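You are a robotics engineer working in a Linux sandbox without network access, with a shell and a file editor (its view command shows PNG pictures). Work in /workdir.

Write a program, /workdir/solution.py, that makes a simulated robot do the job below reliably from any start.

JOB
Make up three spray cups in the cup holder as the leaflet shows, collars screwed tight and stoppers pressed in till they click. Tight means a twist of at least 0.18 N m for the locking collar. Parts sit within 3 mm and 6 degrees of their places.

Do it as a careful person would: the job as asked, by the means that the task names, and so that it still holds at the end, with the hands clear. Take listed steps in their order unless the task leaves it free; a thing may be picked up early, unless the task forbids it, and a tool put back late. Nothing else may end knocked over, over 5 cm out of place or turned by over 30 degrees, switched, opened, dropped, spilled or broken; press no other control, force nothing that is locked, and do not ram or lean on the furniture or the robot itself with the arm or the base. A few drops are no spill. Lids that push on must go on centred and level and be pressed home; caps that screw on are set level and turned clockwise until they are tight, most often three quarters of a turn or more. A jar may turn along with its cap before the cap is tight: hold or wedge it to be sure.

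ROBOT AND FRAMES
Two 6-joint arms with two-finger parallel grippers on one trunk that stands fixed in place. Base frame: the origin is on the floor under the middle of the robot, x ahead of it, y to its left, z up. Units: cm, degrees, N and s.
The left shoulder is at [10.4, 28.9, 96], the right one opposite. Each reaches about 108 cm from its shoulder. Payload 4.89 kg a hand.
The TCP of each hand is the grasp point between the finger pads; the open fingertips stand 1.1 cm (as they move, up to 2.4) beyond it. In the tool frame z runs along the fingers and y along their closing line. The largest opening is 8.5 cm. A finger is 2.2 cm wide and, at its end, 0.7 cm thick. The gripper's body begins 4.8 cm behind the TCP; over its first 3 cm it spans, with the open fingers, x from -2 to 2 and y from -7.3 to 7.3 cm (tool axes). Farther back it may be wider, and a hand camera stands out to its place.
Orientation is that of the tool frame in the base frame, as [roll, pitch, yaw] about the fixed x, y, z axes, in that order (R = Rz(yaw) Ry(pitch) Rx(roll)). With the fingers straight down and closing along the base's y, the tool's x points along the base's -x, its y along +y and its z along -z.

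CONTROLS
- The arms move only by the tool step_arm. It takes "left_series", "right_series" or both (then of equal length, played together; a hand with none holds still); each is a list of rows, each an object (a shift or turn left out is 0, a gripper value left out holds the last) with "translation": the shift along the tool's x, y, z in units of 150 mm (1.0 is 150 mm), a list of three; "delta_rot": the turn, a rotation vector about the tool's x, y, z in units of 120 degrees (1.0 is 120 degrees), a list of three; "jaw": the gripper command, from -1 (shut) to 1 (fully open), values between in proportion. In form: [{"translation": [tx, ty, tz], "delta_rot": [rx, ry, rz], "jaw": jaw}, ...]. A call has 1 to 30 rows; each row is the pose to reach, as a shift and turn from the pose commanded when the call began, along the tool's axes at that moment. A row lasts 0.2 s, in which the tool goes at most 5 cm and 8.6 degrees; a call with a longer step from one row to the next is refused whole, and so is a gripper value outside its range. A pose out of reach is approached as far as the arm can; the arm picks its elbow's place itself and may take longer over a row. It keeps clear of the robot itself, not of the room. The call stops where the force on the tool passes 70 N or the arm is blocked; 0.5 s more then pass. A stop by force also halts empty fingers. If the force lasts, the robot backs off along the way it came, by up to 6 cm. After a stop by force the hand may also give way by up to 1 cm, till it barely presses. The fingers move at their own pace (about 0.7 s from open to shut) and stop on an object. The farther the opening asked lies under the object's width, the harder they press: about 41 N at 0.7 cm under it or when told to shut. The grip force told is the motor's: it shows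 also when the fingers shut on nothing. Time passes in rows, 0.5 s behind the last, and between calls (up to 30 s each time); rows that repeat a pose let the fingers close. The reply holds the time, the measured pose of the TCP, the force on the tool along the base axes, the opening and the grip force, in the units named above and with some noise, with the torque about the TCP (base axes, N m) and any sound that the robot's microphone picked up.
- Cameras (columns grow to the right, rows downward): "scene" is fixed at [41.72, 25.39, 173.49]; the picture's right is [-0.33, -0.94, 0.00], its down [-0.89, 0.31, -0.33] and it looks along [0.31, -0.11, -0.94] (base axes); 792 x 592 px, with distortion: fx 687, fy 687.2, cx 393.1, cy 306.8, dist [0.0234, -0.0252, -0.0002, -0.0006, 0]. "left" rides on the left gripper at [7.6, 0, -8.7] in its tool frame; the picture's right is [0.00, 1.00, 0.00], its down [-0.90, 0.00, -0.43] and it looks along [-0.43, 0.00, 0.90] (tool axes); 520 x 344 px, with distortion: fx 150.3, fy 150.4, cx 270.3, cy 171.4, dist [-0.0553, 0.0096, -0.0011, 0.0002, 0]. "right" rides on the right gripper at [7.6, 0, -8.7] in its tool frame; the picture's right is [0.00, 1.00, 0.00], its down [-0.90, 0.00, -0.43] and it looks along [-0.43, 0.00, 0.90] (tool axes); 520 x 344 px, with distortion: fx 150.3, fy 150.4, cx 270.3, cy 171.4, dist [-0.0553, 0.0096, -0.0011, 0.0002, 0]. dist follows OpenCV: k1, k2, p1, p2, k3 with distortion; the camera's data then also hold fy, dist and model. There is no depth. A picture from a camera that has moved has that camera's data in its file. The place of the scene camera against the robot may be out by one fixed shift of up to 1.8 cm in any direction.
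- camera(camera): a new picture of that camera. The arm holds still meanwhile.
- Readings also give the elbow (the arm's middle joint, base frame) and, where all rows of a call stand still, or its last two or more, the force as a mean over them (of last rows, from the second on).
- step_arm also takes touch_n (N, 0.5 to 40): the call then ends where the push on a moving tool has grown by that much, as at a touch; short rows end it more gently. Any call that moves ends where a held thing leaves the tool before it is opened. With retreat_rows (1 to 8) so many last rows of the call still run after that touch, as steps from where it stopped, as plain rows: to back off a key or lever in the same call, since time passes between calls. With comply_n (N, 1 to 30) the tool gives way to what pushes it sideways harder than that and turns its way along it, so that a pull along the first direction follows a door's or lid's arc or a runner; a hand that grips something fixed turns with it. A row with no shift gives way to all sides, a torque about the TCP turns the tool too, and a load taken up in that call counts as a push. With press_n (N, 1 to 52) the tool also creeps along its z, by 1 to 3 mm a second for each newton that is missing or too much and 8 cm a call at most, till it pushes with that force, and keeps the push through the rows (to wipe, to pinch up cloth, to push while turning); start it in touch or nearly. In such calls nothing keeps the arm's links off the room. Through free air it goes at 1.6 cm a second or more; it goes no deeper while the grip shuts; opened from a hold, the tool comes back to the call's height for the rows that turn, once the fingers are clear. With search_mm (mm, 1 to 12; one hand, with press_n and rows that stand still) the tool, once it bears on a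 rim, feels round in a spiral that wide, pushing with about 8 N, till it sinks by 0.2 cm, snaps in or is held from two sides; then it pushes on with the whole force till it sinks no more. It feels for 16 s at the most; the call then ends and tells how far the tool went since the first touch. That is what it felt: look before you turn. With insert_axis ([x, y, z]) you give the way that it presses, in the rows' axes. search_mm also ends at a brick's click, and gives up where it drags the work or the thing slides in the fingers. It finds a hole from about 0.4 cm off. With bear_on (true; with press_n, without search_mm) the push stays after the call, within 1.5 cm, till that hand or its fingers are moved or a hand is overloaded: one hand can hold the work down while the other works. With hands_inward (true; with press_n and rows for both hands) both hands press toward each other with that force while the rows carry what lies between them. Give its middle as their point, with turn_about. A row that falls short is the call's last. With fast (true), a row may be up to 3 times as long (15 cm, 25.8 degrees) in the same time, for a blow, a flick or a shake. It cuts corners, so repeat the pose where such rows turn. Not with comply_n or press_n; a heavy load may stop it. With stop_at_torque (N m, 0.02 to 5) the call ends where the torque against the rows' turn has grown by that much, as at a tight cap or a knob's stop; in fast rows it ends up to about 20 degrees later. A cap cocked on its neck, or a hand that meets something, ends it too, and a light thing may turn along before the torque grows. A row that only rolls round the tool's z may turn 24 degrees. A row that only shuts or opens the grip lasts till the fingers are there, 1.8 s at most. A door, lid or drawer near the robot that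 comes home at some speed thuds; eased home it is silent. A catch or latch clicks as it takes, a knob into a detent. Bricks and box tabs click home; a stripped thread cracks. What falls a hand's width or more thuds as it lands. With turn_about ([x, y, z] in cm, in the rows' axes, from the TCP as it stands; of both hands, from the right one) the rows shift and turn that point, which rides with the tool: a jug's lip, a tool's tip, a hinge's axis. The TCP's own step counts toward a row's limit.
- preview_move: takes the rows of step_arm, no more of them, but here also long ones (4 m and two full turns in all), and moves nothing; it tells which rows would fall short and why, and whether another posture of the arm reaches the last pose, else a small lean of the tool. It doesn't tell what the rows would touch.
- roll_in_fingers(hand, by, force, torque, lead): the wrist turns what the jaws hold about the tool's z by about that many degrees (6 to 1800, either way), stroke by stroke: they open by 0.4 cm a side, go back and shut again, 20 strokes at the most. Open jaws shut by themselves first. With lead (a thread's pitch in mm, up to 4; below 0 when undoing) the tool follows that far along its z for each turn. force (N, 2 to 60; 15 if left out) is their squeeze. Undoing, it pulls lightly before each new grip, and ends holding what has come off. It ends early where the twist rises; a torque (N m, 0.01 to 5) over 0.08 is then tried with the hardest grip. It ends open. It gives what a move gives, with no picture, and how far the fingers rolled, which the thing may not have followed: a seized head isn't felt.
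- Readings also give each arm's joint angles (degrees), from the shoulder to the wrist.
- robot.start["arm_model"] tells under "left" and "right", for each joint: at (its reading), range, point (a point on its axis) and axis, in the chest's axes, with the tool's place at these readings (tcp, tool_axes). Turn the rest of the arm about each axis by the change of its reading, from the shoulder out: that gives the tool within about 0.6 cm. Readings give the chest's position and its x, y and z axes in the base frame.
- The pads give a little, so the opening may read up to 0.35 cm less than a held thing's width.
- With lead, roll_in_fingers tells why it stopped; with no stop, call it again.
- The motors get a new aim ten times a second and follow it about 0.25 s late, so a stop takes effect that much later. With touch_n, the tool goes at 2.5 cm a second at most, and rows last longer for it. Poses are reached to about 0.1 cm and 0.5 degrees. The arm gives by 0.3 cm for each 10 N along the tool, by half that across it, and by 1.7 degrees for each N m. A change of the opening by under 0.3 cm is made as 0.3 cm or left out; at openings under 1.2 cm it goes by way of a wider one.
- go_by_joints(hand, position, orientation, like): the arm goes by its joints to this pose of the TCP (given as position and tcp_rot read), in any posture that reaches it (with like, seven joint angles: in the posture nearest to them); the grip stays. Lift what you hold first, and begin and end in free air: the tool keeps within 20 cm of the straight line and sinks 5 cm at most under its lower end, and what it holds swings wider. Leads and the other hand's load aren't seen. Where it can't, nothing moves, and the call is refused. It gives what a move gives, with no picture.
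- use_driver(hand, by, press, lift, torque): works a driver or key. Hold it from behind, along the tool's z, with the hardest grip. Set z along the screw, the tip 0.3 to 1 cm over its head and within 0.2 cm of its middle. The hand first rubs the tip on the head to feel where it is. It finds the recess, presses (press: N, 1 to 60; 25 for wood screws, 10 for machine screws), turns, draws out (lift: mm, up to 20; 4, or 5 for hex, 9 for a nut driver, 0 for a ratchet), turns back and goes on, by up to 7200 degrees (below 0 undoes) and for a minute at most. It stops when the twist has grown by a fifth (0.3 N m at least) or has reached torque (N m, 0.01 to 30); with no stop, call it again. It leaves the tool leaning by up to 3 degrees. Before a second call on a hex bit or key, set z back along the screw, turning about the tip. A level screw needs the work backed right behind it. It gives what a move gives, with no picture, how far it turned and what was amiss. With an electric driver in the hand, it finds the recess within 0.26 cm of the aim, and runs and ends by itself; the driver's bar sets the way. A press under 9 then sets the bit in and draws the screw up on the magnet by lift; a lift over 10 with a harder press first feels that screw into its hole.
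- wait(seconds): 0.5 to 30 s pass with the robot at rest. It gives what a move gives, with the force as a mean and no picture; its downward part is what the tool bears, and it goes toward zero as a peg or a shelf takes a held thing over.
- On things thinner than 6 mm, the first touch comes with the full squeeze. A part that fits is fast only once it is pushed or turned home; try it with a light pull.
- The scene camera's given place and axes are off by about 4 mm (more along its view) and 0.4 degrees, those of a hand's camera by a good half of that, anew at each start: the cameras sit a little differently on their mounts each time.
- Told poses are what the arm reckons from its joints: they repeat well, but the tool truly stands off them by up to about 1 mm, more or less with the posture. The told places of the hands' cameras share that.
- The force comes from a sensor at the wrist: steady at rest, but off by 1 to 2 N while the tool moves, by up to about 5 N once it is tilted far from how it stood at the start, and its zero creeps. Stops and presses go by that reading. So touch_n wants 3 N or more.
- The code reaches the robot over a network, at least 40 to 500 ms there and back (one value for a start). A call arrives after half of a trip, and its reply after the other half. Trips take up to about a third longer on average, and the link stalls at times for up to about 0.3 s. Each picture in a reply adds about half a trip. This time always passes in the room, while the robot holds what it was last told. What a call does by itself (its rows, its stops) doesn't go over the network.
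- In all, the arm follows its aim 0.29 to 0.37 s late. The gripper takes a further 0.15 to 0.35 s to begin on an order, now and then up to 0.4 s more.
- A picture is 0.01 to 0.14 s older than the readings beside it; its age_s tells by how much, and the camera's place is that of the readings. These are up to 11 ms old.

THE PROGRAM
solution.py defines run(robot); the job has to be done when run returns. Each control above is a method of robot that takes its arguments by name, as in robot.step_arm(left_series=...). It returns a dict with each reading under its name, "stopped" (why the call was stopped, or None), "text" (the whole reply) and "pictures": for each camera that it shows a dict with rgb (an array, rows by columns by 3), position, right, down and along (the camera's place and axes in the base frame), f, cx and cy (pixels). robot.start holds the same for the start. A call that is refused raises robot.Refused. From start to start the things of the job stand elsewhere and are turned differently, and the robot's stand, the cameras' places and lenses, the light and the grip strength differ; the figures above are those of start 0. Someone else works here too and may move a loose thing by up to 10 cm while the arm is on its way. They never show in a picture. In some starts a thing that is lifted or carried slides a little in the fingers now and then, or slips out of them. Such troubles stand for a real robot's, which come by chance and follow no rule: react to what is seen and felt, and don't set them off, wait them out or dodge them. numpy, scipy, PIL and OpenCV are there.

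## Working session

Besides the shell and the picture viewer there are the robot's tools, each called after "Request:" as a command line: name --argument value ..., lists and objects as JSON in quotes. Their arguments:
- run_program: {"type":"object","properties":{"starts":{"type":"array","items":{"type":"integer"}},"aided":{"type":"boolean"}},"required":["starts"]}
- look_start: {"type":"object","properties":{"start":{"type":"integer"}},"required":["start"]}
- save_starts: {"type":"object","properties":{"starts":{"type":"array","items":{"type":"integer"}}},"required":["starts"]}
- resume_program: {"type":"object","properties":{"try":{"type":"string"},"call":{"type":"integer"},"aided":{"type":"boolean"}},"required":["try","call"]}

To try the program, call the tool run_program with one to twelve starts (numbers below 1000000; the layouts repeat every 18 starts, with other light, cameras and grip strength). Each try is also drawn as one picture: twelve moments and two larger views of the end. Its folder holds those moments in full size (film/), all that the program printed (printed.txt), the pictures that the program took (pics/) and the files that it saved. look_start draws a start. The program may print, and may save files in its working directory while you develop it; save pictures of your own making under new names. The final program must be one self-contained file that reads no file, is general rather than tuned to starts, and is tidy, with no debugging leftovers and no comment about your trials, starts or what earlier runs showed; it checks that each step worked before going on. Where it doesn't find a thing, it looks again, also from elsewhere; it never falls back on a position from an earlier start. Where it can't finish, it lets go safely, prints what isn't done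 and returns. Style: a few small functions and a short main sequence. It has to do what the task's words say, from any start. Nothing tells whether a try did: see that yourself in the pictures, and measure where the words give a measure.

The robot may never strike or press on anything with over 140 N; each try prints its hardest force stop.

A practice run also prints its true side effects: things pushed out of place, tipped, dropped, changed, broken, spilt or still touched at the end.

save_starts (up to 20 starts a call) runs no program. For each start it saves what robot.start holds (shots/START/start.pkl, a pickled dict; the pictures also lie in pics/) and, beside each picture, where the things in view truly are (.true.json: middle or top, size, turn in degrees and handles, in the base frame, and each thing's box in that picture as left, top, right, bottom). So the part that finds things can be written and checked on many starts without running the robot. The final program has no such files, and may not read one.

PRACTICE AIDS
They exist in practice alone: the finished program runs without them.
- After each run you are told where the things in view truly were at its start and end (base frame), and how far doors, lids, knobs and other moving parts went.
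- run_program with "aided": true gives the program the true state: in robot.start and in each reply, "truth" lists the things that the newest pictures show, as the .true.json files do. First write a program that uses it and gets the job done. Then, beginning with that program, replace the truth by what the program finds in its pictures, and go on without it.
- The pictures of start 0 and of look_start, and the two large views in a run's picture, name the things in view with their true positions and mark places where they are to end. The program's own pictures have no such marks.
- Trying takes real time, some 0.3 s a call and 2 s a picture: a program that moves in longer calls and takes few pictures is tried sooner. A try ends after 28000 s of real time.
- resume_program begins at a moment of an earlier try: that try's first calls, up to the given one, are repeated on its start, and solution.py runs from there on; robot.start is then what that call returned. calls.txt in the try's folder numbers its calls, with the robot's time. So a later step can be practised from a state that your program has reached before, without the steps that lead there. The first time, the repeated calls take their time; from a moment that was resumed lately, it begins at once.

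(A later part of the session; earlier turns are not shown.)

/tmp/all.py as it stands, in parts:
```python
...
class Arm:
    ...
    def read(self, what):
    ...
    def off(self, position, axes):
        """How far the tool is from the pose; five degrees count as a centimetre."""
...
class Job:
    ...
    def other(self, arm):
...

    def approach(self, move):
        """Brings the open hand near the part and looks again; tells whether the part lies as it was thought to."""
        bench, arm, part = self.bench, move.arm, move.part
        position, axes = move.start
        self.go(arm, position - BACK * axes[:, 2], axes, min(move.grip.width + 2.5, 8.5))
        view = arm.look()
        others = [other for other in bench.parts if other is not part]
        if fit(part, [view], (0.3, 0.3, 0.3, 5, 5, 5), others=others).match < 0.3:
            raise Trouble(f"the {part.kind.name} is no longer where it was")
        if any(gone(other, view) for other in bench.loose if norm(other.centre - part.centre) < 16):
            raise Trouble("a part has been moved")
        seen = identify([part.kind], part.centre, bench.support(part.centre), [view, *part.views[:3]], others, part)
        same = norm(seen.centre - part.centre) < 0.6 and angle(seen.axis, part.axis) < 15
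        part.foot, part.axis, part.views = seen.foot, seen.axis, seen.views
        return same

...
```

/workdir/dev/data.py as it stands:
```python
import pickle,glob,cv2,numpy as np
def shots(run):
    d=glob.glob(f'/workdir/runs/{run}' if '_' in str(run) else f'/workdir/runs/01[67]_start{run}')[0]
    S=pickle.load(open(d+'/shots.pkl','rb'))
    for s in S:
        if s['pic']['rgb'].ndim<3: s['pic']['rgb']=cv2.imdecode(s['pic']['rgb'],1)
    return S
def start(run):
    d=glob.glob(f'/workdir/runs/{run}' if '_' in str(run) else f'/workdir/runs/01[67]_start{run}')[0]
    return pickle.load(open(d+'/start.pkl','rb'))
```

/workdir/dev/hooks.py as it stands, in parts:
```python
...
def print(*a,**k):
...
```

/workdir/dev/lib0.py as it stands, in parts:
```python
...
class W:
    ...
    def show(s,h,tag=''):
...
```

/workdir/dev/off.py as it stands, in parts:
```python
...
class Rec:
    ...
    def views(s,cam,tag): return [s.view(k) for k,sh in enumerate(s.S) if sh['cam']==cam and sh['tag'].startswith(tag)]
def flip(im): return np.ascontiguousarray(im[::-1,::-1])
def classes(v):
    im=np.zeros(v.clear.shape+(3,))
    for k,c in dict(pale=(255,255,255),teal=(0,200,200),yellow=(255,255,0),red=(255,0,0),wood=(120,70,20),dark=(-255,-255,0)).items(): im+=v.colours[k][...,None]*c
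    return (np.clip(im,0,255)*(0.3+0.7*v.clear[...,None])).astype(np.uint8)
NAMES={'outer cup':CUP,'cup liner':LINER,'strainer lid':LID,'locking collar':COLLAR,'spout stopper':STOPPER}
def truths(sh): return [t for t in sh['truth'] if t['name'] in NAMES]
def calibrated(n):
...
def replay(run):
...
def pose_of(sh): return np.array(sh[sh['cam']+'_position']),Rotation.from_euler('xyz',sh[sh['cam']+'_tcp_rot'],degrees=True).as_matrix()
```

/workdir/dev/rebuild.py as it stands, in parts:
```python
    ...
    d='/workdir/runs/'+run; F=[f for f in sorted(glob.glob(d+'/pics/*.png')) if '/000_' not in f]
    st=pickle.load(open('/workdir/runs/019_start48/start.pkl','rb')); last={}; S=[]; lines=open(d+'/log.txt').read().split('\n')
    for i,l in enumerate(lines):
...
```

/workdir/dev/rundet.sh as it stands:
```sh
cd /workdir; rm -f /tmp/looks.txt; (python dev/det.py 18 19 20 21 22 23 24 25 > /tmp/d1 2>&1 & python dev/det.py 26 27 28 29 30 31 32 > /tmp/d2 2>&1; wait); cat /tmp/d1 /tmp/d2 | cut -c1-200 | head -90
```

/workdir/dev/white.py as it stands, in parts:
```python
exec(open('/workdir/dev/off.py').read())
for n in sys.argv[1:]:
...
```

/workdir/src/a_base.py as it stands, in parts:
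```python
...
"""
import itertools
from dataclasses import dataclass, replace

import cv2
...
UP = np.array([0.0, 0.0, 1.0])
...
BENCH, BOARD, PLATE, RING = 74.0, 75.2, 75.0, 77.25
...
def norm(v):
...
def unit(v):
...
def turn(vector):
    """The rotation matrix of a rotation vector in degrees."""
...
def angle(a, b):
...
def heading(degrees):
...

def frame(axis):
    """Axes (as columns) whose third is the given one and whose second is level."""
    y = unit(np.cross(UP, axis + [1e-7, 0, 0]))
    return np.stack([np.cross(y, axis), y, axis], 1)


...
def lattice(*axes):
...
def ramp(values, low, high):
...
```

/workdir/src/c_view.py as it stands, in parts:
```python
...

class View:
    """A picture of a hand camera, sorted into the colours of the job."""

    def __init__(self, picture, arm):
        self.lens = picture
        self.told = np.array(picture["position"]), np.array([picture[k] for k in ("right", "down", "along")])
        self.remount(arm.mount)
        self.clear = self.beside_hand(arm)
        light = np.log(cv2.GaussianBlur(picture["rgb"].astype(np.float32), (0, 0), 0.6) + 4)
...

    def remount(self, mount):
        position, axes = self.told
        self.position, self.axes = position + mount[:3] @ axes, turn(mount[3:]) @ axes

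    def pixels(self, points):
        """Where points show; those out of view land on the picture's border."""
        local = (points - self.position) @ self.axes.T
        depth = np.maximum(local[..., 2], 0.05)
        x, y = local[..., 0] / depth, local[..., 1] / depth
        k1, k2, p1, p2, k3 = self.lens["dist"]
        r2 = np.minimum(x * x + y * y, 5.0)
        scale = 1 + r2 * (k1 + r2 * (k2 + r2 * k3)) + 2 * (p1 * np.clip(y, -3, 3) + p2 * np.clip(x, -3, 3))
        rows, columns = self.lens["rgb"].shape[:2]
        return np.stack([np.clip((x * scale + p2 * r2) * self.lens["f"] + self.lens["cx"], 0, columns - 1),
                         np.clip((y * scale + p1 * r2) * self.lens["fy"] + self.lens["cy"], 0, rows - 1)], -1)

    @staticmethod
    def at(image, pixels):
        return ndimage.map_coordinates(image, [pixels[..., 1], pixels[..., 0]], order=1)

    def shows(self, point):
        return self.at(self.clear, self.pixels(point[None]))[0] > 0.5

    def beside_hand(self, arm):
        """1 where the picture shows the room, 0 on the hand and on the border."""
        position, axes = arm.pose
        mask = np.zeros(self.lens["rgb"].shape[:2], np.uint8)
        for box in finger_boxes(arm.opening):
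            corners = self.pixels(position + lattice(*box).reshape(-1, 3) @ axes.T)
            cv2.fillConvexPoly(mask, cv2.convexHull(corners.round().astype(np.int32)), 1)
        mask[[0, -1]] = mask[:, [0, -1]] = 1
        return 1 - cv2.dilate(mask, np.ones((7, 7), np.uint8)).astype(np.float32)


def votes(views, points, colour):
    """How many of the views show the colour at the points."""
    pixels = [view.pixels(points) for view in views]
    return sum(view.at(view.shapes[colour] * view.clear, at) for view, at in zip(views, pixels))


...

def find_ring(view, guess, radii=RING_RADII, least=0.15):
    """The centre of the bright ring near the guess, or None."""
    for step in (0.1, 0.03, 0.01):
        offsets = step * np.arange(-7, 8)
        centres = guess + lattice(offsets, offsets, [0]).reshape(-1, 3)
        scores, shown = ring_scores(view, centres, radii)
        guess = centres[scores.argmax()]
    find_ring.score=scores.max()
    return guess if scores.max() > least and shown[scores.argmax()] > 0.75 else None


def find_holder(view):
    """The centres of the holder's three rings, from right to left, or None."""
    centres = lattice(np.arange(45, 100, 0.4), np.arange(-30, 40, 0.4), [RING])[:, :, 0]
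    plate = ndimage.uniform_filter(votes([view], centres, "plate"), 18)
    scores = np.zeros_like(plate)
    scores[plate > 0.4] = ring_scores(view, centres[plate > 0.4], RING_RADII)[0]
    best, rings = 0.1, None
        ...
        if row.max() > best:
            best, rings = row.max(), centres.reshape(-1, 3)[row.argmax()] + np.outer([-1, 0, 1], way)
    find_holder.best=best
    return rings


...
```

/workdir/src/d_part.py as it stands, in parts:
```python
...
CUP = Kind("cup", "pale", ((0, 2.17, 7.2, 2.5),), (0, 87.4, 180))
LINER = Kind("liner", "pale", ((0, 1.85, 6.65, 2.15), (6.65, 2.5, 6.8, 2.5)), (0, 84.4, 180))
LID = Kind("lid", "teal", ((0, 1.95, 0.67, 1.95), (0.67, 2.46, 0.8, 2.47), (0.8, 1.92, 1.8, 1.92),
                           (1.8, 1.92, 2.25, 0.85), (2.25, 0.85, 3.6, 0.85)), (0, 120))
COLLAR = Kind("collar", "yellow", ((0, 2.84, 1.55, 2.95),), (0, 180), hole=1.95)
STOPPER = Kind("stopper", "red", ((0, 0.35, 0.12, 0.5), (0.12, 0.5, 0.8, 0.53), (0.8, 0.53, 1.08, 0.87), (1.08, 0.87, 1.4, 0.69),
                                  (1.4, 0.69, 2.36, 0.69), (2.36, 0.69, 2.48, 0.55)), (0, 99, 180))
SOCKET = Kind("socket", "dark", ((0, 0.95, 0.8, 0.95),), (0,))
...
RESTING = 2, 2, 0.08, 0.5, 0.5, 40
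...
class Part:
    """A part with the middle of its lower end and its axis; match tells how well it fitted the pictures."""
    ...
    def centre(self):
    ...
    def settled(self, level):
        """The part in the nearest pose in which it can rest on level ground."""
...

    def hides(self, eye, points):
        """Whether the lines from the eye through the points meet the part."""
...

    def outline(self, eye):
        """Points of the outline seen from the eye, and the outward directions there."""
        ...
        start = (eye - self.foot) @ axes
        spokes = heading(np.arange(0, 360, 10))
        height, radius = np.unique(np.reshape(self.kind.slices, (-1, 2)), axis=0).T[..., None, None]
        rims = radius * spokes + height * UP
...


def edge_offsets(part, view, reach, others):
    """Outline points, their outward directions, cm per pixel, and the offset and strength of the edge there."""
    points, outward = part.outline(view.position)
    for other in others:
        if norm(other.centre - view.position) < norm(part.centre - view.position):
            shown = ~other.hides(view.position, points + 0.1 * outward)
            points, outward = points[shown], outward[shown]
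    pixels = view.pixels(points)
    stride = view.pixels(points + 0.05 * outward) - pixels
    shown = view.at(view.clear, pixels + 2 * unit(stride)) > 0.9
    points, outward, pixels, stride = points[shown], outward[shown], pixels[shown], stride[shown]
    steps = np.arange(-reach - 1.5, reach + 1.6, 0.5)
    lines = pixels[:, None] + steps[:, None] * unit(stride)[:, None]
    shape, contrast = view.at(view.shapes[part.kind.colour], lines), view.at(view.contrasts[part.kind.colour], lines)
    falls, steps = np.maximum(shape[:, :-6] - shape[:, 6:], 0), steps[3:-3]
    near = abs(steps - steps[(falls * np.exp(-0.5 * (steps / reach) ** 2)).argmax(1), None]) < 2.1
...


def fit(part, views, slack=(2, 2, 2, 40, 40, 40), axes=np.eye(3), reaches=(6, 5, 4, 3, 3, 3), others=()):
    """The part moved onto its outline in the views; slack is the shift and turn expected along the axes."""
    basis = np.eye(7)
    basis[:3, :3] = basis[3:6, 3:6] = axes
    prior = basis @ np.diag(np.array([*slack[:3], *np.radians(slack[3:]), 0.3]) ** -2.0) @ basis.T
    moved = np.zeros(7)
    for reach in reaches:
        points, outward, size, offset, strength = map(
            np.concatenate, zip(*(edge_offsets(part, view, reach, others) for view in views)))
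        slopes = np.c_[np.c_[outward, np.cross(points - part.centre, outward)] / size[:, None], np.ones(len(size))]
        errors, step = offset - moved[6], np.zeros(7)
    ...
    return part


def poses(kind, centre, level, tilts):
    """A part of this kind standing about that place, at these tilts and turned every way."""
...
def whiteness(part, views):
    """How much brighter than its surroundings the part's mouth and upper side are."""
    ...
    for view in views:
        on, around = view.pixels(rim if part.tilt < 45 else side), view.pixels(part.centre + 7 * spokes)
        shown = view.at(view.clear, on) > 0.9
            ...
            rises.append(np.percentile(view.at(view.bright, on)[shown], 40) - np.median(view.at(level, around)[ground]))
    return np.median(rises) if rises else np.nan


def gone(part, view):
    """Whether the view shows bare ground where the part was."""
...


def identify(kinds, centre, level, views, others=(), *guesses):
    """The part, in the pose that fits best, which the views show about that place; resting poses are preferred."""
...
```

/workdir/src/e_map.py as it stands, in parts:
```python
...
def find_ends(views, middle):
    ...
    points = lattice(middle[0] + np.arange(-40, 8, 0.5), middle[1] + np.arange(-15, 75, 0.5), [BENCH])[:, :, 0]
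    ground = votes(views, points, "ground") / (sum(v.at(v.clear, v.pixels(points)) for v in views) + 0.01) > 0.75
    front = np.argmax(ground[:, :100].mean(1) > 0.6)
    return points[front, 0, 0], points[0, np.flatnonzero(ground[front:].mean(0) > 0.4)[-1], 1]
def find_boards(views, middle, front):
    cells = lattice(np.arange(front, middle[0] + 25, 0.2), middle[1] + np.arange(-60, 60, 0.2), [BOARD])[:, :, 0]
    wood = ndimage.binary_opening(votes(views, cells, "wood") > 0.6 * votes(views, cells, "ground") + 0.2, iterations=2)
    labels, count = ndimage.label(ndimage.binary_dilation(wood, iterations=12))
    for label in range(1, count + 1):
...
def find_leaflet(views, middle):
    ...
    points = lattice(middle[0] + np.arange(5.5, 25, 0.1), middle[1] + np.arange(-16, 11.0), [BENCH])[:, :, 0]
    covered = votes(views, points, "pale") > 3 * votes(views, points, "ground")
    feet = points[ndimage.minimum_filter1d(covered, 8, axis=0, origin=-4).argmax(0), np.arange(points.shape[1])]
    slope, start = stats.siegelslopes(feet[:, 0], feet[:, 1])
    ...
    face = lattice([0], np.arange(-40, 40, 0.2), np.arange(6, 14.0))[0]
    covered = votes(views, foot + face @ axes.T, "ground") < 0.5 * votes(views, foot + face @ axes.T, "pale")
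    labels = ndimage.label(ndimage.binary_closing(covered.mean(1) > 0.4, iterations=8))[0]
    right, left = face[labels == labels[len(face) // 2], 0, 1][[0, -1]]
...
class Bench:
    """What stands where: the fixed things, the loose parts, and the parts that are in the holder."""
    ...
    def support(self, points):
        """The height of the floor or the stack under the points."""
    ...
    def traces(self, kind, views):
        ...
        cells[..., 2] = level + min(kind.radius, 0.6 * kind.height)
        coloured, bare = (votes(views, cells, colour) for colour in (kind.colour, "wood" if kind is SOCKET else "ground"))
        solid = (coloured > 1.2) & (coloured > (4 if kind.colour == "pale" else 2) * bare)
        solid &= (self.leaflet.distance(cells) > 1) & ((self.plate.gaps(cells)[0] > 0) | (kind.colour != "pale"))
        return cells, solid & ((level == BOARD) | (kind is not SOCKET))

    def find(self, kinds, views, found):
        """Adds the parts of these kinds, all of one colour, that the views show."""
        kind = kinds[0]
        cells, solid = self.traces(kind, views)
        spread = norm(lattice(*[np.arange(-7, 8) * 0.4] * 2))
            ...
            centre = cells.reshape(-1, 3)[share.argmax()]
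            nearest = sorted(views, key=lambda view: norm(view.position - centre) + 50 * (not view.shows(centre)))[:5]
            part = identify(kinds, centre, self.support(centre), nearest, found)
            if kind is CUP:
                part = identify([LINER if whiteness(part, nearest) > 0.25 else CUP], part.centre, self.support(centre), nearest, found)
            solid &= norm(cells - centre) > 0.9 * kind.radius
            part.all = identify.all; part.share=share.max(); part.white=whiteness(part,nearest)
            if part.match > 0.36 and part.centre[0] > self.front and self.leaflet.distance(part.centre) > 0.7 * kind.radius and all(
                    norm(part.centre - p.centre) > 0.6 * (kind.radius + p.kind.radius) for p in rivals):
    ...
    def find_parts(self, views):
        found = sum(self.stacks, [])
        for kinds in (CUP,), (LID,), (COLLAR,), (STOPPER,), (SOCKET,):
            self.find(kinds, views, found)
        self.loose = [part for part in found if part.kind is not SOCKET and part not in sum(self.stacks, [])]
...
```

```bash
cd /workdir && cp -r src src_v1 && python - <<'E'
import re
p='src/c_view.py'; s=open(p).read()
a=s.index('class View:'); b=s.index('    def remount')
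s=s[:a]+'''def tones(rgb):
    """Blueness, greenness and brightness, as logarithms."""
    return np.log(rgb + 4) @ np.array([[-1, 0, 1], [-1 / 2, 1, -1 / 2], [1 / 3, 1 / 3, 1 / 3]]).T


class View:
    """A picture of a hand camera; its colours are told relative to the bench's."""

    def __init__(self, picture, arm):
        self.lens = picture
        self.told = np.array(picture["position"]), np.array([picture[k] for k in ("right", "down", "along")])
        self.remount(arm.mount)
        self.image = np.dstack([cv2.GaussianBlur(picture["rgb"].astype(np.float32), (0, 0), 0.6), self.beside_hand(arm)])
        if arm.bench_tone is None:
            arm.bench_tone = self.commonest_tone()
        self.bench_tone = arm.bench_tone

'''+s[b:]
a=s.index('    @staticmethod'); b=s.index('    def beside_hand')
s=s[:a]+'''    def sample(self, pixels):
        """The red, green and blue at the pixels, and whether these are clear of the hand."""
        x, y = np.moveaxis(pixels.astype(int), -1, 0)
        u, v = np.moveaxis(pixels % 1, -1, 0)[..., None]
        upper, lower = ((1 - u) * self.image[row, x] + u * self.image[row, x + 1] for row in (y, y + 1))
        values = (1 - v) * upper + v * lower
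        return values[..., :3], values[..., 3]

    def clear(self, pixels):
        return self.sample(pixels)[1] > 0.9

    def commonest_tone(self):
        rgb, clear = self.sample(self.pixels(lattice(np.arange(60, 85.0), self.position[1] + np.arange(-40, 40.0), [BENCH])))
        seen = tones(rgb[clear > 0.9])
        counts, edges = np.histogram(seen[:, 0], np.arange(-0.6, -0.1, 0.01))
        commonest = edges[ndimage.gaussian_filter1d(counts * 1.0, 2).argmax()]
        return np.median(seen[abs(seen[:, 0] - commonest) < 0.05], 0)

    def colours(self, pixels):
        """How much of each colour of the job the pixels show, and how bright they are."""
        rgb, clear = self.sample(pixels)
        blue, green, bright = np.moveaxis(tones(rgb) - self.bench_tone, -1, 0)
        plain = ramp(abs(green + 0.01), 0.16, 0.1)
        pale, teal = ramp(blue, 0.03, 0.22) * plain, ramp(blue, 0.2, 0.8) * ramp(green, 0.03, 0.15)
        yellow, red = ramp(green, 0.04, 0.2) * ramp(blue, 0.3, 0.1), ramp(green, -0.06, -0.3)
        black, glare = ramp(bright, -0.7, -1.1) * ramp(blue, -0.1, 0.1) * plain, ramp(rgb[..., :2].min(-1), 238, 250)
        return {"pale": pale, "teal": teal, "yellow": np.maximum(yellow, glare), "red": red, "glare": glare,
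                "dark": ramp(blue, -0.2, -0.05) * ramp(bright, -0.2, -0.6) * plain,
                "wood": ramp(blue, -0.08, -0.22) * plain, "plate": ramp(blue, 0.28, 0.38) * plain,
                "ground": 1 - np.max([pale, teal, yellow, red, black], 0), "bright": bright, "clear": clear}

    def profiles(self, pixels, colour):
        """How much of the colour the pixels show, and a linear measure of it for placing edges finely."""
        colours, (cast, tint, _) = self.colours(pixels), self.bench_tone
        red, green, blue = np.moveaxis((self.sample(pixels)[0] + 4) / np.exp([0, cast / 2 + tint, cast]), -1, 0)
        return colours[colour], {"pale": blue - red, "teal": blue + green - 2 * red, "red": red + blue - 2 * green, "dark": -red,
                                 "yellow": np.maximum(2 * green - red - blue, 60 * colours["glare"])}[colour]

'''+s[b:]
s=s.replace("0, columns - 1),","0, columns - 1.01),").replace("0, rows - 1)], -1)","0, rows - 1.01)], -1)")
a=s.index('def votes'); b=s.index('def find_ring')
s=s[:a]+'''def votes(views, points):
    """For each colour, how many of the views show it at the points."""
    counts = Counter()
    for view in views:
        colours = view.colours(view.pixels(points))
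        counts.update({name: share * colours["clear"] for name, share in colours.items()})
    return counts


def ring_scores(view, centres, radii):
    """How much brighter a level ring of the first radius is than those of the others, and how much of it shows."""
    rings = [view.sample(view.pixels(centres[..., None, :] + radius * SPOKES)) for radius in radii]
    shown = np.min([clear for _, clear in rings], 0)
    ridge, *beside = (tones(rgb)[..., 2] for rgb, _ in rings)
    rise = np.sum((ridge - np.mean(beside, 0)) * shown, -1)
    return rise / np.maximum(shown.sum(-1), 12), shown.mean(-1)


'''+s[b:]
s=s.replace('votes([view], centres, "plate")','votes([view], centres)["plate"]').replace("    find_holder.best=best\n","").replace("    find_ring.score=scores.max()\n","")
open(p,'w').write(s)

p='src/a_base.py'; s=open(p).read()
s=s.replace("import itertools\n","import itertools\nfrom collections import Counter\n")
s=s.replace('''def frame(axis):''','''SPOKES = heading(np.arange(0, 360, 10))


def frame(axis):''')
open(p,'w').write(s)

p='src/d_part.py'; s=open(p).read()
s=s.replace("        spokes = heading(np.arange(0, 360, 10))\n","").replace("    spokes = heading(np.arange(0, 360, 10))\n","")
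s=re.sub(r'\bspokes\b','SPOKES',s)
s=s.replace("shown = view.at(view.clear, pixels + 2 * unit(stride)) > 0.9","shown = view.clear(view.pixels(points + 0.1 * outward / (norm(stride)[:, None] + 1e-3)))")
s=s.replace('''    lines = pixels[:, None] + steps[:, None] * unit(stride)[:, None]
    shape, contrast = view.at(view.shapes[part.kind.colour], lines), view.at(view.contrasts[part.kind.colour], lines)
''','''    shape, contrast = view.profiles(pixels[:, None] + steps[:, None] * unit(stride)[:, None], part.kind.colour)
''')
s=s.replace("shown = view.clear(view.pixels(points + 0.1 * outward / (norm(stride)[:, None] + 1e-3)))","shown = view.clear(pixels + 2 * unit(stride))")
a=s.index("        on, around = view.pixels"); b=s.index("    return np.median(rises)")
s=s[:a]+'''        on, around = (view.colours(view.pixels(points)) for points in (rim if part.tilt < 45 else side, part.centre + 7 * SPOKES))
        shown, ground = on["clear"] > 0.9, around["clear"] * around["ground"] > 0.7
        if shown.sum() > 18 and ground.sum() > 5:
            rises.append(np.percentile(on["bright"][shown], 40) - np.median((around["bright"] + 0.35 * around["wood"])[ground]))
'''+s[b:]
a=s.index("def gone"); b=s.index("def identify")
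s=s[:a]+'''def bare(part, view, inset):
    """The share of bare ground that the view shows so far inside the part's outline."""
    points, outward = part.outline(view.position)
    seen = view.colours(view.pixels(points - inset * outward))
    ground = seen["ground"][seen["clear"] > 0.9]
    return np.mean(ground > 0.75) if len(ground) > 15 else 0


'''+s[b:]
a=s.index("def identify")
s=s[:a]+'''def identify(kind, centre, level, views, others=(), *guesses):
    """The part, in the pose that fits best, which the views show about that place; resting poses are preferred."""
    tries = [fit(part, views[:3], (1, 1, 0.3, 5, 5, 20), (8, 5, 3), others)
             for part in (*guesses, *poses(kind, centre, level, kind.rests))]
    best = sorted(tries, key=lambda part: -part.match)[:3]
    resting = max((fit(part.settled(level), views, RESTING, others=others) for part in best), key=lambda p: p.match)
    free = max((fit(part, views, others=others) for part in best), key=lambda p: p.match)
    leans = free.match - 0.08 > resting.match and free.lowest > BENCH - 0.4
    return free if leans and (resting.match < 0.45 or kind is not STOPPER) else resting


'''
s=s.replace('''def fit(part, views, slack=(2, 2, 2, 40, 40, 40), axes=np.eye(3), reaches=(6, 5, 4, 3, 3, 3), others=()):
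    """The part moved onto its outline in the views; slack is the shift and turn expected along the axes."""
    basis = np.eye(7)
    basis[:3, :3] = basis[3:6, 3:6] = axes
    prior = basis @ np.diag(np.array([*slack[:3], *np.radians(slack[3:]), 0.3]) ** -2.0) @ basis.T
''','''def fit(part, views, slack=(2, 2, 2, 40, 40, 40), reaches=(6, 5, 4, 3, 3, 3), others=()):
    """The part moved onto its outline in the views; slack is the shift and turn to be expected, by axis."""
    prior = np.diag(np.array([*slack[:3], *np.radians(slack[3:]), 0.3]) ** -2.0)
''')
open(p,'w').write(s)

p='src/c_view.py'; s=open(p).read()
s=s.replace('''        rows, columns = self.lens["rgb"].shape[:2]
        return np.stack([np.clip((x * scale + p2 * r2) * self.lens["f"] + self.lens["cx"], 0, columns - 1.01),
                         np.clip((y * scale + p1 * r2) * self.lens["fy"] + self.lens["cy"], 0, rows - 1.01)], -1)
''','''        return self.inside(np.stack([(x * scale + p2 * r2) * self.lens["f"] + self.lens["cx"],
                                     (y * scale + p1 * r2) * self.lens["fy"] + self.lens["cy"]], -1))

    def inside(self, pixels):
        return np.clip(pixels, 0, np.array(self.lens["rgb"].shape[1::-1]) - 1.01)
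''').replace('''        x, y = np.moveaxis(pixels.astype(int), -1, 0)
''','''        pixels = self.inside(pixels)
        x, y = np.moveaxis(pixels.astype(int), -1, 0)
''')
open(p,'w').write(s)

p='src/e_map.py'; s=open(p).read()
s=s.replace('''    ground = votes(views, points, "ground") / (sum(v.at(v.clear, v.pixels(points)) for v in views) + 0.01) > 0.75
''','''    seen = votes(views, points)
    ground = seen["ground"] > 0.75 * seen["clear"] + 0.01
''').replace('''    wood = ndimage.binary_opening(votes(views, cells, "wood") > 0.6 * votes(views, cells, "ground") + 0.2, iterations=2)
''','''    seen = votes(views, cells)
    wood = ndimage.binary_opening(seen["wood"] > 0.6 * seen["ground"] + 0.2, iterations=2)
''').replace('''    covered = votes(views, points, "pale") > 3 * votes(views, points, "ground")
''','''    seen = votes(views, points)
    covered = seen["pale"] > 3 * seen["ground"]
''').replace('''    covered = votes(views, foot + face @ axes.T, "ground") < 0.5 * votes(views, foot + face @ axes.T, "pale")
''','''    seen = votes(views, foot + face @ axes.T)
    covered = seen["pale"] > 2 * seen["ground"]
''').replace('''        coloured, bare = (votes(views, cells, colour) for colour in (kind.colour, "wood" if kind is SOCKET else "ground"))
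        solid = (coloured > 1.2) & (coloured > (4 if kind.colour == "pale" else 2) * bare)
''','''        seen = votes(views, cells)
        against = seen["wood" if kind is SOCKET else "ground"] * (4 if kind.colour == "pale" else 2)
        solid = seen[kind.colour] > np.maximum(against, 1.2)
''').replace('''    def find(self, kinds, views, found):
        """Adds the parts of these kinds, all of one colour, that the views show."""
        kind = kinds[0]
''','''    def find(self, kind, views, found):
        """Adds the parts of this kind's colour that the views show."""
''').replace('''50 * (not view.shows(centre)))[:5]
            part = identify(kinds, centre, self.support(centre), nearest, found)
            if kind is CUP:
                part = identify([LINER if whiteness(part, nearest) > 0.25 else CUP], part.centre, self.support(centre), nearest, found)
''','''50 * ~view.clear(view.pixels(centre)))[:5]
            part = identify(LINER if kind is CUP else kind, centre, self.support(centre), nearest, found)
            if kind is CUP:
                part = identify(LINER if whiteness(part, nearest) > 0.25 else CUP, part.centre, self.support(centre), nearest, found)
''').replace("            part.all = identify.all; part.share=share.max(); part.white=whiteness(part,nearest)\n","").replace('''        for kinds in (CUP,), (LID,), (COLLAR,), (STOPPER,), (SOCKET,):
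            self.find(kinds, views, found)''','''        for kind in CUP, LID, COLLAR, STOPPER, SOCKET:
            self.find(kind, views, found)''')
open(p,'w').write(s)
E
cat > dev/det.py <<'E'
exec(open('/workdir/dev/off.py').read())
import resource
for n in sys.argv[1:]:
    if '_' in n:
        r=replay(n); A=[r.view(k) for k in range(18) if k not in (1,2,3,4,10,11,12,13)]
    else:
        r=calibrated(int(n)); A=sum([r.views(c,'survey')+r.views(c,'first') for c in('left','right')],[])
    t1=time.time(); b=Bench(r.arms['left'].rings,A); t2=time.time()
    b.find_parts(A); P=b.loose; lf=b.leaflet; e=lf.centre-b.middle-lf.axes@[8,0,10]
    T=list({tuple(t['centre']):t for v in A for t in truths(v.shot)}.values()); E=[]
    print(n,'front',(b.front-b.middle[0]).round(1),'wall',(b.wall-b.middle[1]).round(1),'leaf',e[0].round(1),(e[1]+np.array([-1,1])*lf.half[1]).round(1),'boards',[(np.array(d.half[:2])*2).round(1).tolist() for d in b.boards],'t',round(t2-t1,1),round(time.time()-t2,1),'sock',len(b.sockets),'MB',resource.getrusage(0).ru_maxrss//1024)
    for p in P:
        t=min(T,key=lambda t:norm(p.centre-t['centre'])); e=norm(p.centre-t['centre'])
        bad=e>.35 or NAMES[t["name"]] is not p.kind or abs(p.tilt-t['tilt'])>8
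        if bad or p.match<.45: print('   ','FALSE' if e>2 else 'BAD' if bad else 'low',p.kind.name,p.centre.round(1),round(p.tilt),round(p.match,2),*(['|',t['name'],t['centre'],t['tilt']] if e<2 else []))
    for t in T:
        if not any(norm(p.centre-t['centre'])<1.5 for p in P): print('    MISSED',t['name'],t['centre'],t['tilt'])
E
python - <<'E'
p='/workdir/dev/off.py'; s=open(p).read()
a=s.index('def classes'); b=s.index('NAMES=')
s=s[:a]+'''def classes(v):
    C=v.colours(lattice(np.arange(344.),np.arange(520.))[...,::-1]); im=np.zeros((344,520,3))
    for k,c in dict(pale=(255,255,255),teal=(0,200,200),yellow=(255,255,0),red=(255,0,0),wood=(120,70,20),dark=(-100,-100,0)).items(): im+=C[k][...,None]*c
    return (np.clip(im,0,255)*(0.3+0.7*C['clear'][...,None])).astype(np.uint8)
'''+s[b:]
open(p,'w').write(s)
E
sh dev/rundet.sh
```

```text
18 front -23.0 wall 60.0 leaf 12.7 [-24.6  17.6] boards [[21.6, 24.8], [23.8, 16.6]] t 0.6 19.2 sock 1 MB 239
19 front -23.0 wall 60.0 leaf 13.0 [-23.8  18.4] boards [[21.4, 24.8], [16.8, 24.0]] t 0.5 19.5 sock 6 MB 276
20 front -22.5 wall 60.0 leaf 10.5 [-25.8  16.2] boards [[24.8, 21.0], [16.6, 24.1]] t 0.5 18.0 sock 1 MB 277
21 front -22.5 wall 60.0 leaf 12.4 [-18.   23.6] boards [[24.6, 21.4], [24.0, 16.7]] t 0.4 15.0 sock 1 MB 281
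22 front -22.5 wall 60.0 leaf 12.3 [-15.  27.] boards [[21.3, 24.6], [24.4, 16.7]] t 0.5 32.0 sock 2 MB 285
23 front -23.0 wall 60.0 leaf 11.8 [-25.  17.] boards [[24.8, 21.4], [23.4, 16.6]] t 0.4 15.3 sock 3 MB 285
24 front -22.5 wall 60.0 leaf 12.3 [-16.6  25.6] boards [[21.6, 25.3], [16.6, 23.6]] t 0.5 17.9 sock 4 MB 285
25 front -22.5 wall 60.0 leaf 12.0 [-20.2  21.8] boards [[24.6, 21.0], [23.9, 16.8]] t 0.5 19.3 sock 3 MB 285
26 front -22.5 wall 60.0 leaf 12.0 [-20.4  21.8] boards [[21.2, 25.0], [24.0, 16.8]] t 0.5 16.8 sock 1 MB 235
27 front -23.0 wall 60.0 leaf 12.5 [-17.6  24.6] boards [[25.2, 21.6], [24.0, 16.8]] t 0.4 17.5 sock 0 MB 277
28 front -22.5 wall 60.0 leaf 11.5 [-19.8  22.2] boards [[25.0, 21.2], [23.7, 16.8]] t 0.5 19.4 sock 3 MB 282
29 front -22.5 wall 60.0 leaf 12.6 [-25.4  16.2] boards [[25.0, 21.4], [23.6, 16.6]] t 0.6 16.7 sock 4 MB 282
30 front -23.0 wall 60.0 leaf 13.3 [-21.8  20.2] boards [[25.4, 21.6], [17.0, 24.2]] t 0.4 17.8 sock 1 MB 283
31 front -22.5 wall 60.0 leaf 13.0 [-21.6  20.4] boards [[25.0, 21.4], [16.8, 23.8]] t 0.5 18.0 sock 2 MB 283
32 front -22.5 wall 60.0 leaf 12.1 [-21.4  20.4] boards [[24.9, 21.5], [23.8, 16.6]] t 0.7 20.1 sock 3 MB 285
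```

```bash
cd /workdir && python - <<'E'
p='src/c_view.py'; s=open(p).read()
a=s.index('        pixels = self.inside(pixels)'); b=s.index('    def clear(')
s=s[:a]+'''        places = np.zeros((pixels.size // 512 + 1, 256, 2), np.float32)
        places.reshape(-1)[:pixels.size] = pixels.reshape(-1)
        values = cv2.remap(self.image, places, None, cv2.INTER_LINEAR, borderMode=cv2.BORDER_REPLICATE)
        values = values.reshape(-1, 4)[:pixels.size // 2].reshape(*pixels.shape[:-1], 4)
        return values[..., :3], values[..., 3]

'''+s[b:]
s=s.replace('''        return self.inside(np.stack([(x * scale + p2 * r2) * self.lens["f"] + self.lens["cx"],
                                     (y * scale + p1 * r2) * self.lens["fy"] + self.lens["cy"]], -1))

    def inside(self, pixels):
        return np.clip(pixels, 0, np.array(self.lens["rgb"].shape[1::-1]) - 1.01)
''','''        return np.stack([(x * scale + p2 * r2) * self.lens["f"] + self.lens["cx"],
                         (y * scale + p1 * r2) * self.lens["fy"] + self.lens["cy"]], -1)
''').replace('''        """Where points show; those out of view land on the picture's border."""
''','')
s=s.replace("[1 / 3, 1 / 3, 1 / 3]]).T","[1 / 3, 1 / 3, 1 / 3]], np.float32).T")
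open(p,'w').write(s)
E
python -m cProfile -s tottime dev/det.py 18 2>&1 | head -30 | cut -c1-160
```

```text
18 front -23.0 wall 60.0 leaf 12.7 [-24.6  17.6] boards [[24.8, 21.6], [23.8, 16.6]] t 0.2 21.4 sock 1 MB 206
         20163302 function calls (20136068 primitive calls) in 23.029 seconds

   Ordered by: internal time

   ncalls  tottime  percall  cumtime  percall filename:lineno(function)
    36457    1.854    0.000    6.269    0.000 all.py:439(hides)
   528152    1.677    0.000    1.677    0.000 {method 'reduce' of 'numpy.ufunc' objects}
   109399    1.394    0.000    4.222    0.000 numeric.py:1556(cross)
    10659    1.328    0.000    7.522    0.001 all.py:449(outline)
    10659    1.320    0.000   19.780    0.002 all.py:476(edge_offsets)
   816372    1.285    0.000    2.021    0.000 numeric.py:1420(normalize_axis_tuple)
   408185    0.868    0.000    3.272    0.000 numeric.py:1482(moveaxis)
   278485    0.818    0.000    1.389    0.000 _linalg.py:2623(norm)
    25170    0.799    0.000    1.128    0.000 all.py:227(pixels)
    32809    0.720    0.000    0.720    0.000 {remap}
   152586    0.643    0.000    1.231    0.000 all.py:64(ramp)
    10659    0.605    0.000    4.160    0.000 all.py:268(profiles)
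   239808    0.494    0.000    0.494    0.000 _methods.py:98(_clip)
   114797    0.423    0.000    0.521    0.000 shape_base.py:380(stack)
    10899    0.415    0.000    3.498    0.000 all.py:255(colours)
    11171    0.393    0.000    0.416    0.000 all.py:206(tones)
      615    0.386    0.001   20.871    0.034 all.py:496(fit)
   121341    0.330    0.000    1.067    0.000 all.py:28(unit)
   127393    0.314    0.000    0.338    0.000 all.py:406(centre)
3189124/3187792    0.283    0.000    0.284    0.000 {built-in method builtins.len}
  1632732    0.251    0.000    0.372    0.000 numeric.py:1469(<genexpr>)
    47667    0.219    0.000    4.452    0.000 all.py:49(frame)
   239808    0.208    0.000    0.942    0.000 fromnumeric.py:2241(clip)
   278365    0.206    0.000    1.624    0.000 all.py:24(norm)
```

```bash
cd /workdir && python - <<'E'
p='src/d_part.py'; s=open(p).read()
s=s.replace('''    for other in others:
        if norm(other.centre - view.position) < norm(part.centre - view.position):
            shown = ~other.hides(view.position, points + 0.1 * outward)
            points, outward = points[shown], outward[shown]
''','''    for other in others:
        shown = ~other.hides(view.position, points + 0.1 * outward)
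        points, outward = points[shown], outward[shown]
''').replace('''    moved = np.zeros(7)
    for reach in reaches:
        points, outward, size, offset, strength = map(
            np.concatenate, zip(*(edge_offsets(part, view, reach, others) for view in views)))
''','''    moved, screens = np.zeros(7), [[other for other in others if other.before(part, view.position)] for view in views]
    for reach in reaches:
        points, outward, size, offset, strength = map(
            np.concatenate, zip(*(edge_offsets(part, view, reach, screen) for view, screen in zip(views, screens))))
''').replace('''    def hides(self, eye, points):''','''    def before(self, other, eye):
        """Whether the part is nearer to the eye than the other and close to the line of sight to it."""
        near, far = self.centre - eye, other.centre - eye
        reach = 0.7 * sum(max(part.kind.height, 2 * part.kind.radius) for part in (self, other))
        return near @ near < far @ far and norm(near - far * (near @ far) / (far @ far)) < reach

    def hides(self, eye, points):''')
open(p,'w').write(s)
p='src/a_base.py'; s=open(p).read()
s=s.replace('''    y = unit(np.cross(UP, axis + [1e-7, 0, 0]))
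    return np.stack([np.cross(y, axis), y, axis], 1)
''','''    x, y, z = axis
    cos, sin = np.array([x + 1e-7, y]) / np.hypot(x + 1e-7, y)
    return np.array([[cos * z, -sin, x], [sin * z, cos, y], [-cos * x - sin * y, 0, z]])
''')
open(p,'w').write(s)
E
sh dev/rundet.sh | cut -c1-150 | awk '{ if ($2=="front") printf "%s:%s/%s ", $1,$(NF-4),$NF; else print }'
cat > dev/gone.py <<'E'
exec(open('/workdir/dev/off.py').read())
import collections; D=collections.defaultdict(list); rng=np.random.default_rng(0)
for run in ('019_start36','019_start39','019_start46','019_start48'):
    r=replay(run)
    for k,sh in enumerate(r.S):
        if sh['tag']!='approach' or (run[-2:]=='48' and k>60): continue
        v=r.view(k); p,R=pose_of(sh); T=[t for t in truths(sh) if t['centre'][2]<80]
        if not T: continue
        t=min(T,key=lambda t:norm(p+7*R[:,2]-t['centre'])); kind=NAMES[t['name']]; c=np.array(t['centre'])
        P=max([fit(q,[v],(.05,.05,.05,2,2,40)) for q in [Part(kind,c-a*kind.height/2,a) for a in [turn(t['tilt']*heading(b))@UP for b in (range(0,360,30) if t['tilt']>5 else [0])]]],key=lambda q:q.match)
        key=kind.name,'tilted' if angle(R[:,2],-UP)>20 else 'down'
        D[key].append([max(bare(replace(P,foot=P.foot+.15*heading(b)),v,.3) for b in range(0,360,60))]+[np.percentile([bare(replace(P,foot=P.foot+d*heading(b)),v,.3) for b in range(0,360,30)],15) for d in (1,2,4)])
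for k,v in sorted(D.items()): v=np.array(v); print(k,len(v),'true max',np.sort(v[:,0])[-3:],'moved 1,2,4 median',np.median(v[:,1:],0),'min',v[:,1:].min(0))
E
python dev/gone.py
```

```text
18:10.3/203 19:10.5/240 20:10.1/245 21:8.7/246 22:18.9/246 23:9.2/247 24:9.5/247 25:9.7/248 26:9.8/204 27:9.6/241 28:10.6/242 29:9.7/242 30:9.9/243 31:10.0/244 32:10.0/245 ('collar', 'down') 8 true max [0. 0. 0.] moved 1,2,4 median [0.32 0.64 0.58] min [0.28 0.56 0.52]
('collar', 'tilted') 1 true max [0.] moved 1,2,4 median [0.24 0.43 0.46] min [0.24 0.43 0.46]
('cup', 'down') 12 true max [0.16 0.16 0.18] moved 1,2,4 median [0.31 0.38 0.46] min [0.21 0.28 0.32]
('cup', 'tilted') 3 true max [0. 0. 0.] moved 1,2,4 median [0.   0.   0.07] min [0.   0.   0.07]
('lid', 'down') 7 true max [0. 0. 0.] moved 1,2,4 median [0.37 0.54 0.6 ] min [0.31 0.45 0.43]
('lid', 'tilted') 2 true max [0. 0.] moved 1,2,4 median [0.27 0.44 0.51] min [0.19 0.33 0.46]
('liner', 'down') 13 true max [0.08 0.11 0.14] moved 1,2,4 median [0.24 0.36 0.52] min [0.15 0.21 0.32]
('liner', 'tilted') 2 true max [0. 0.] moved 1,2,4 median [0.   0.04 0.1 ] min [0.   0.04 0.1 ]
('stopper', 'down') 12 true max [0.01 0.02 0.05] moved 1,2,4 median [0.46 0.72 0.9 ] min [0.36 0.57 0.  ]
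('stopper', 'tilted') 11 true max [0.01 0.02 0.03] moved 1,2,4 median [0.46 0.74 1.  ] min [0.39 0.62 0.  ]
```

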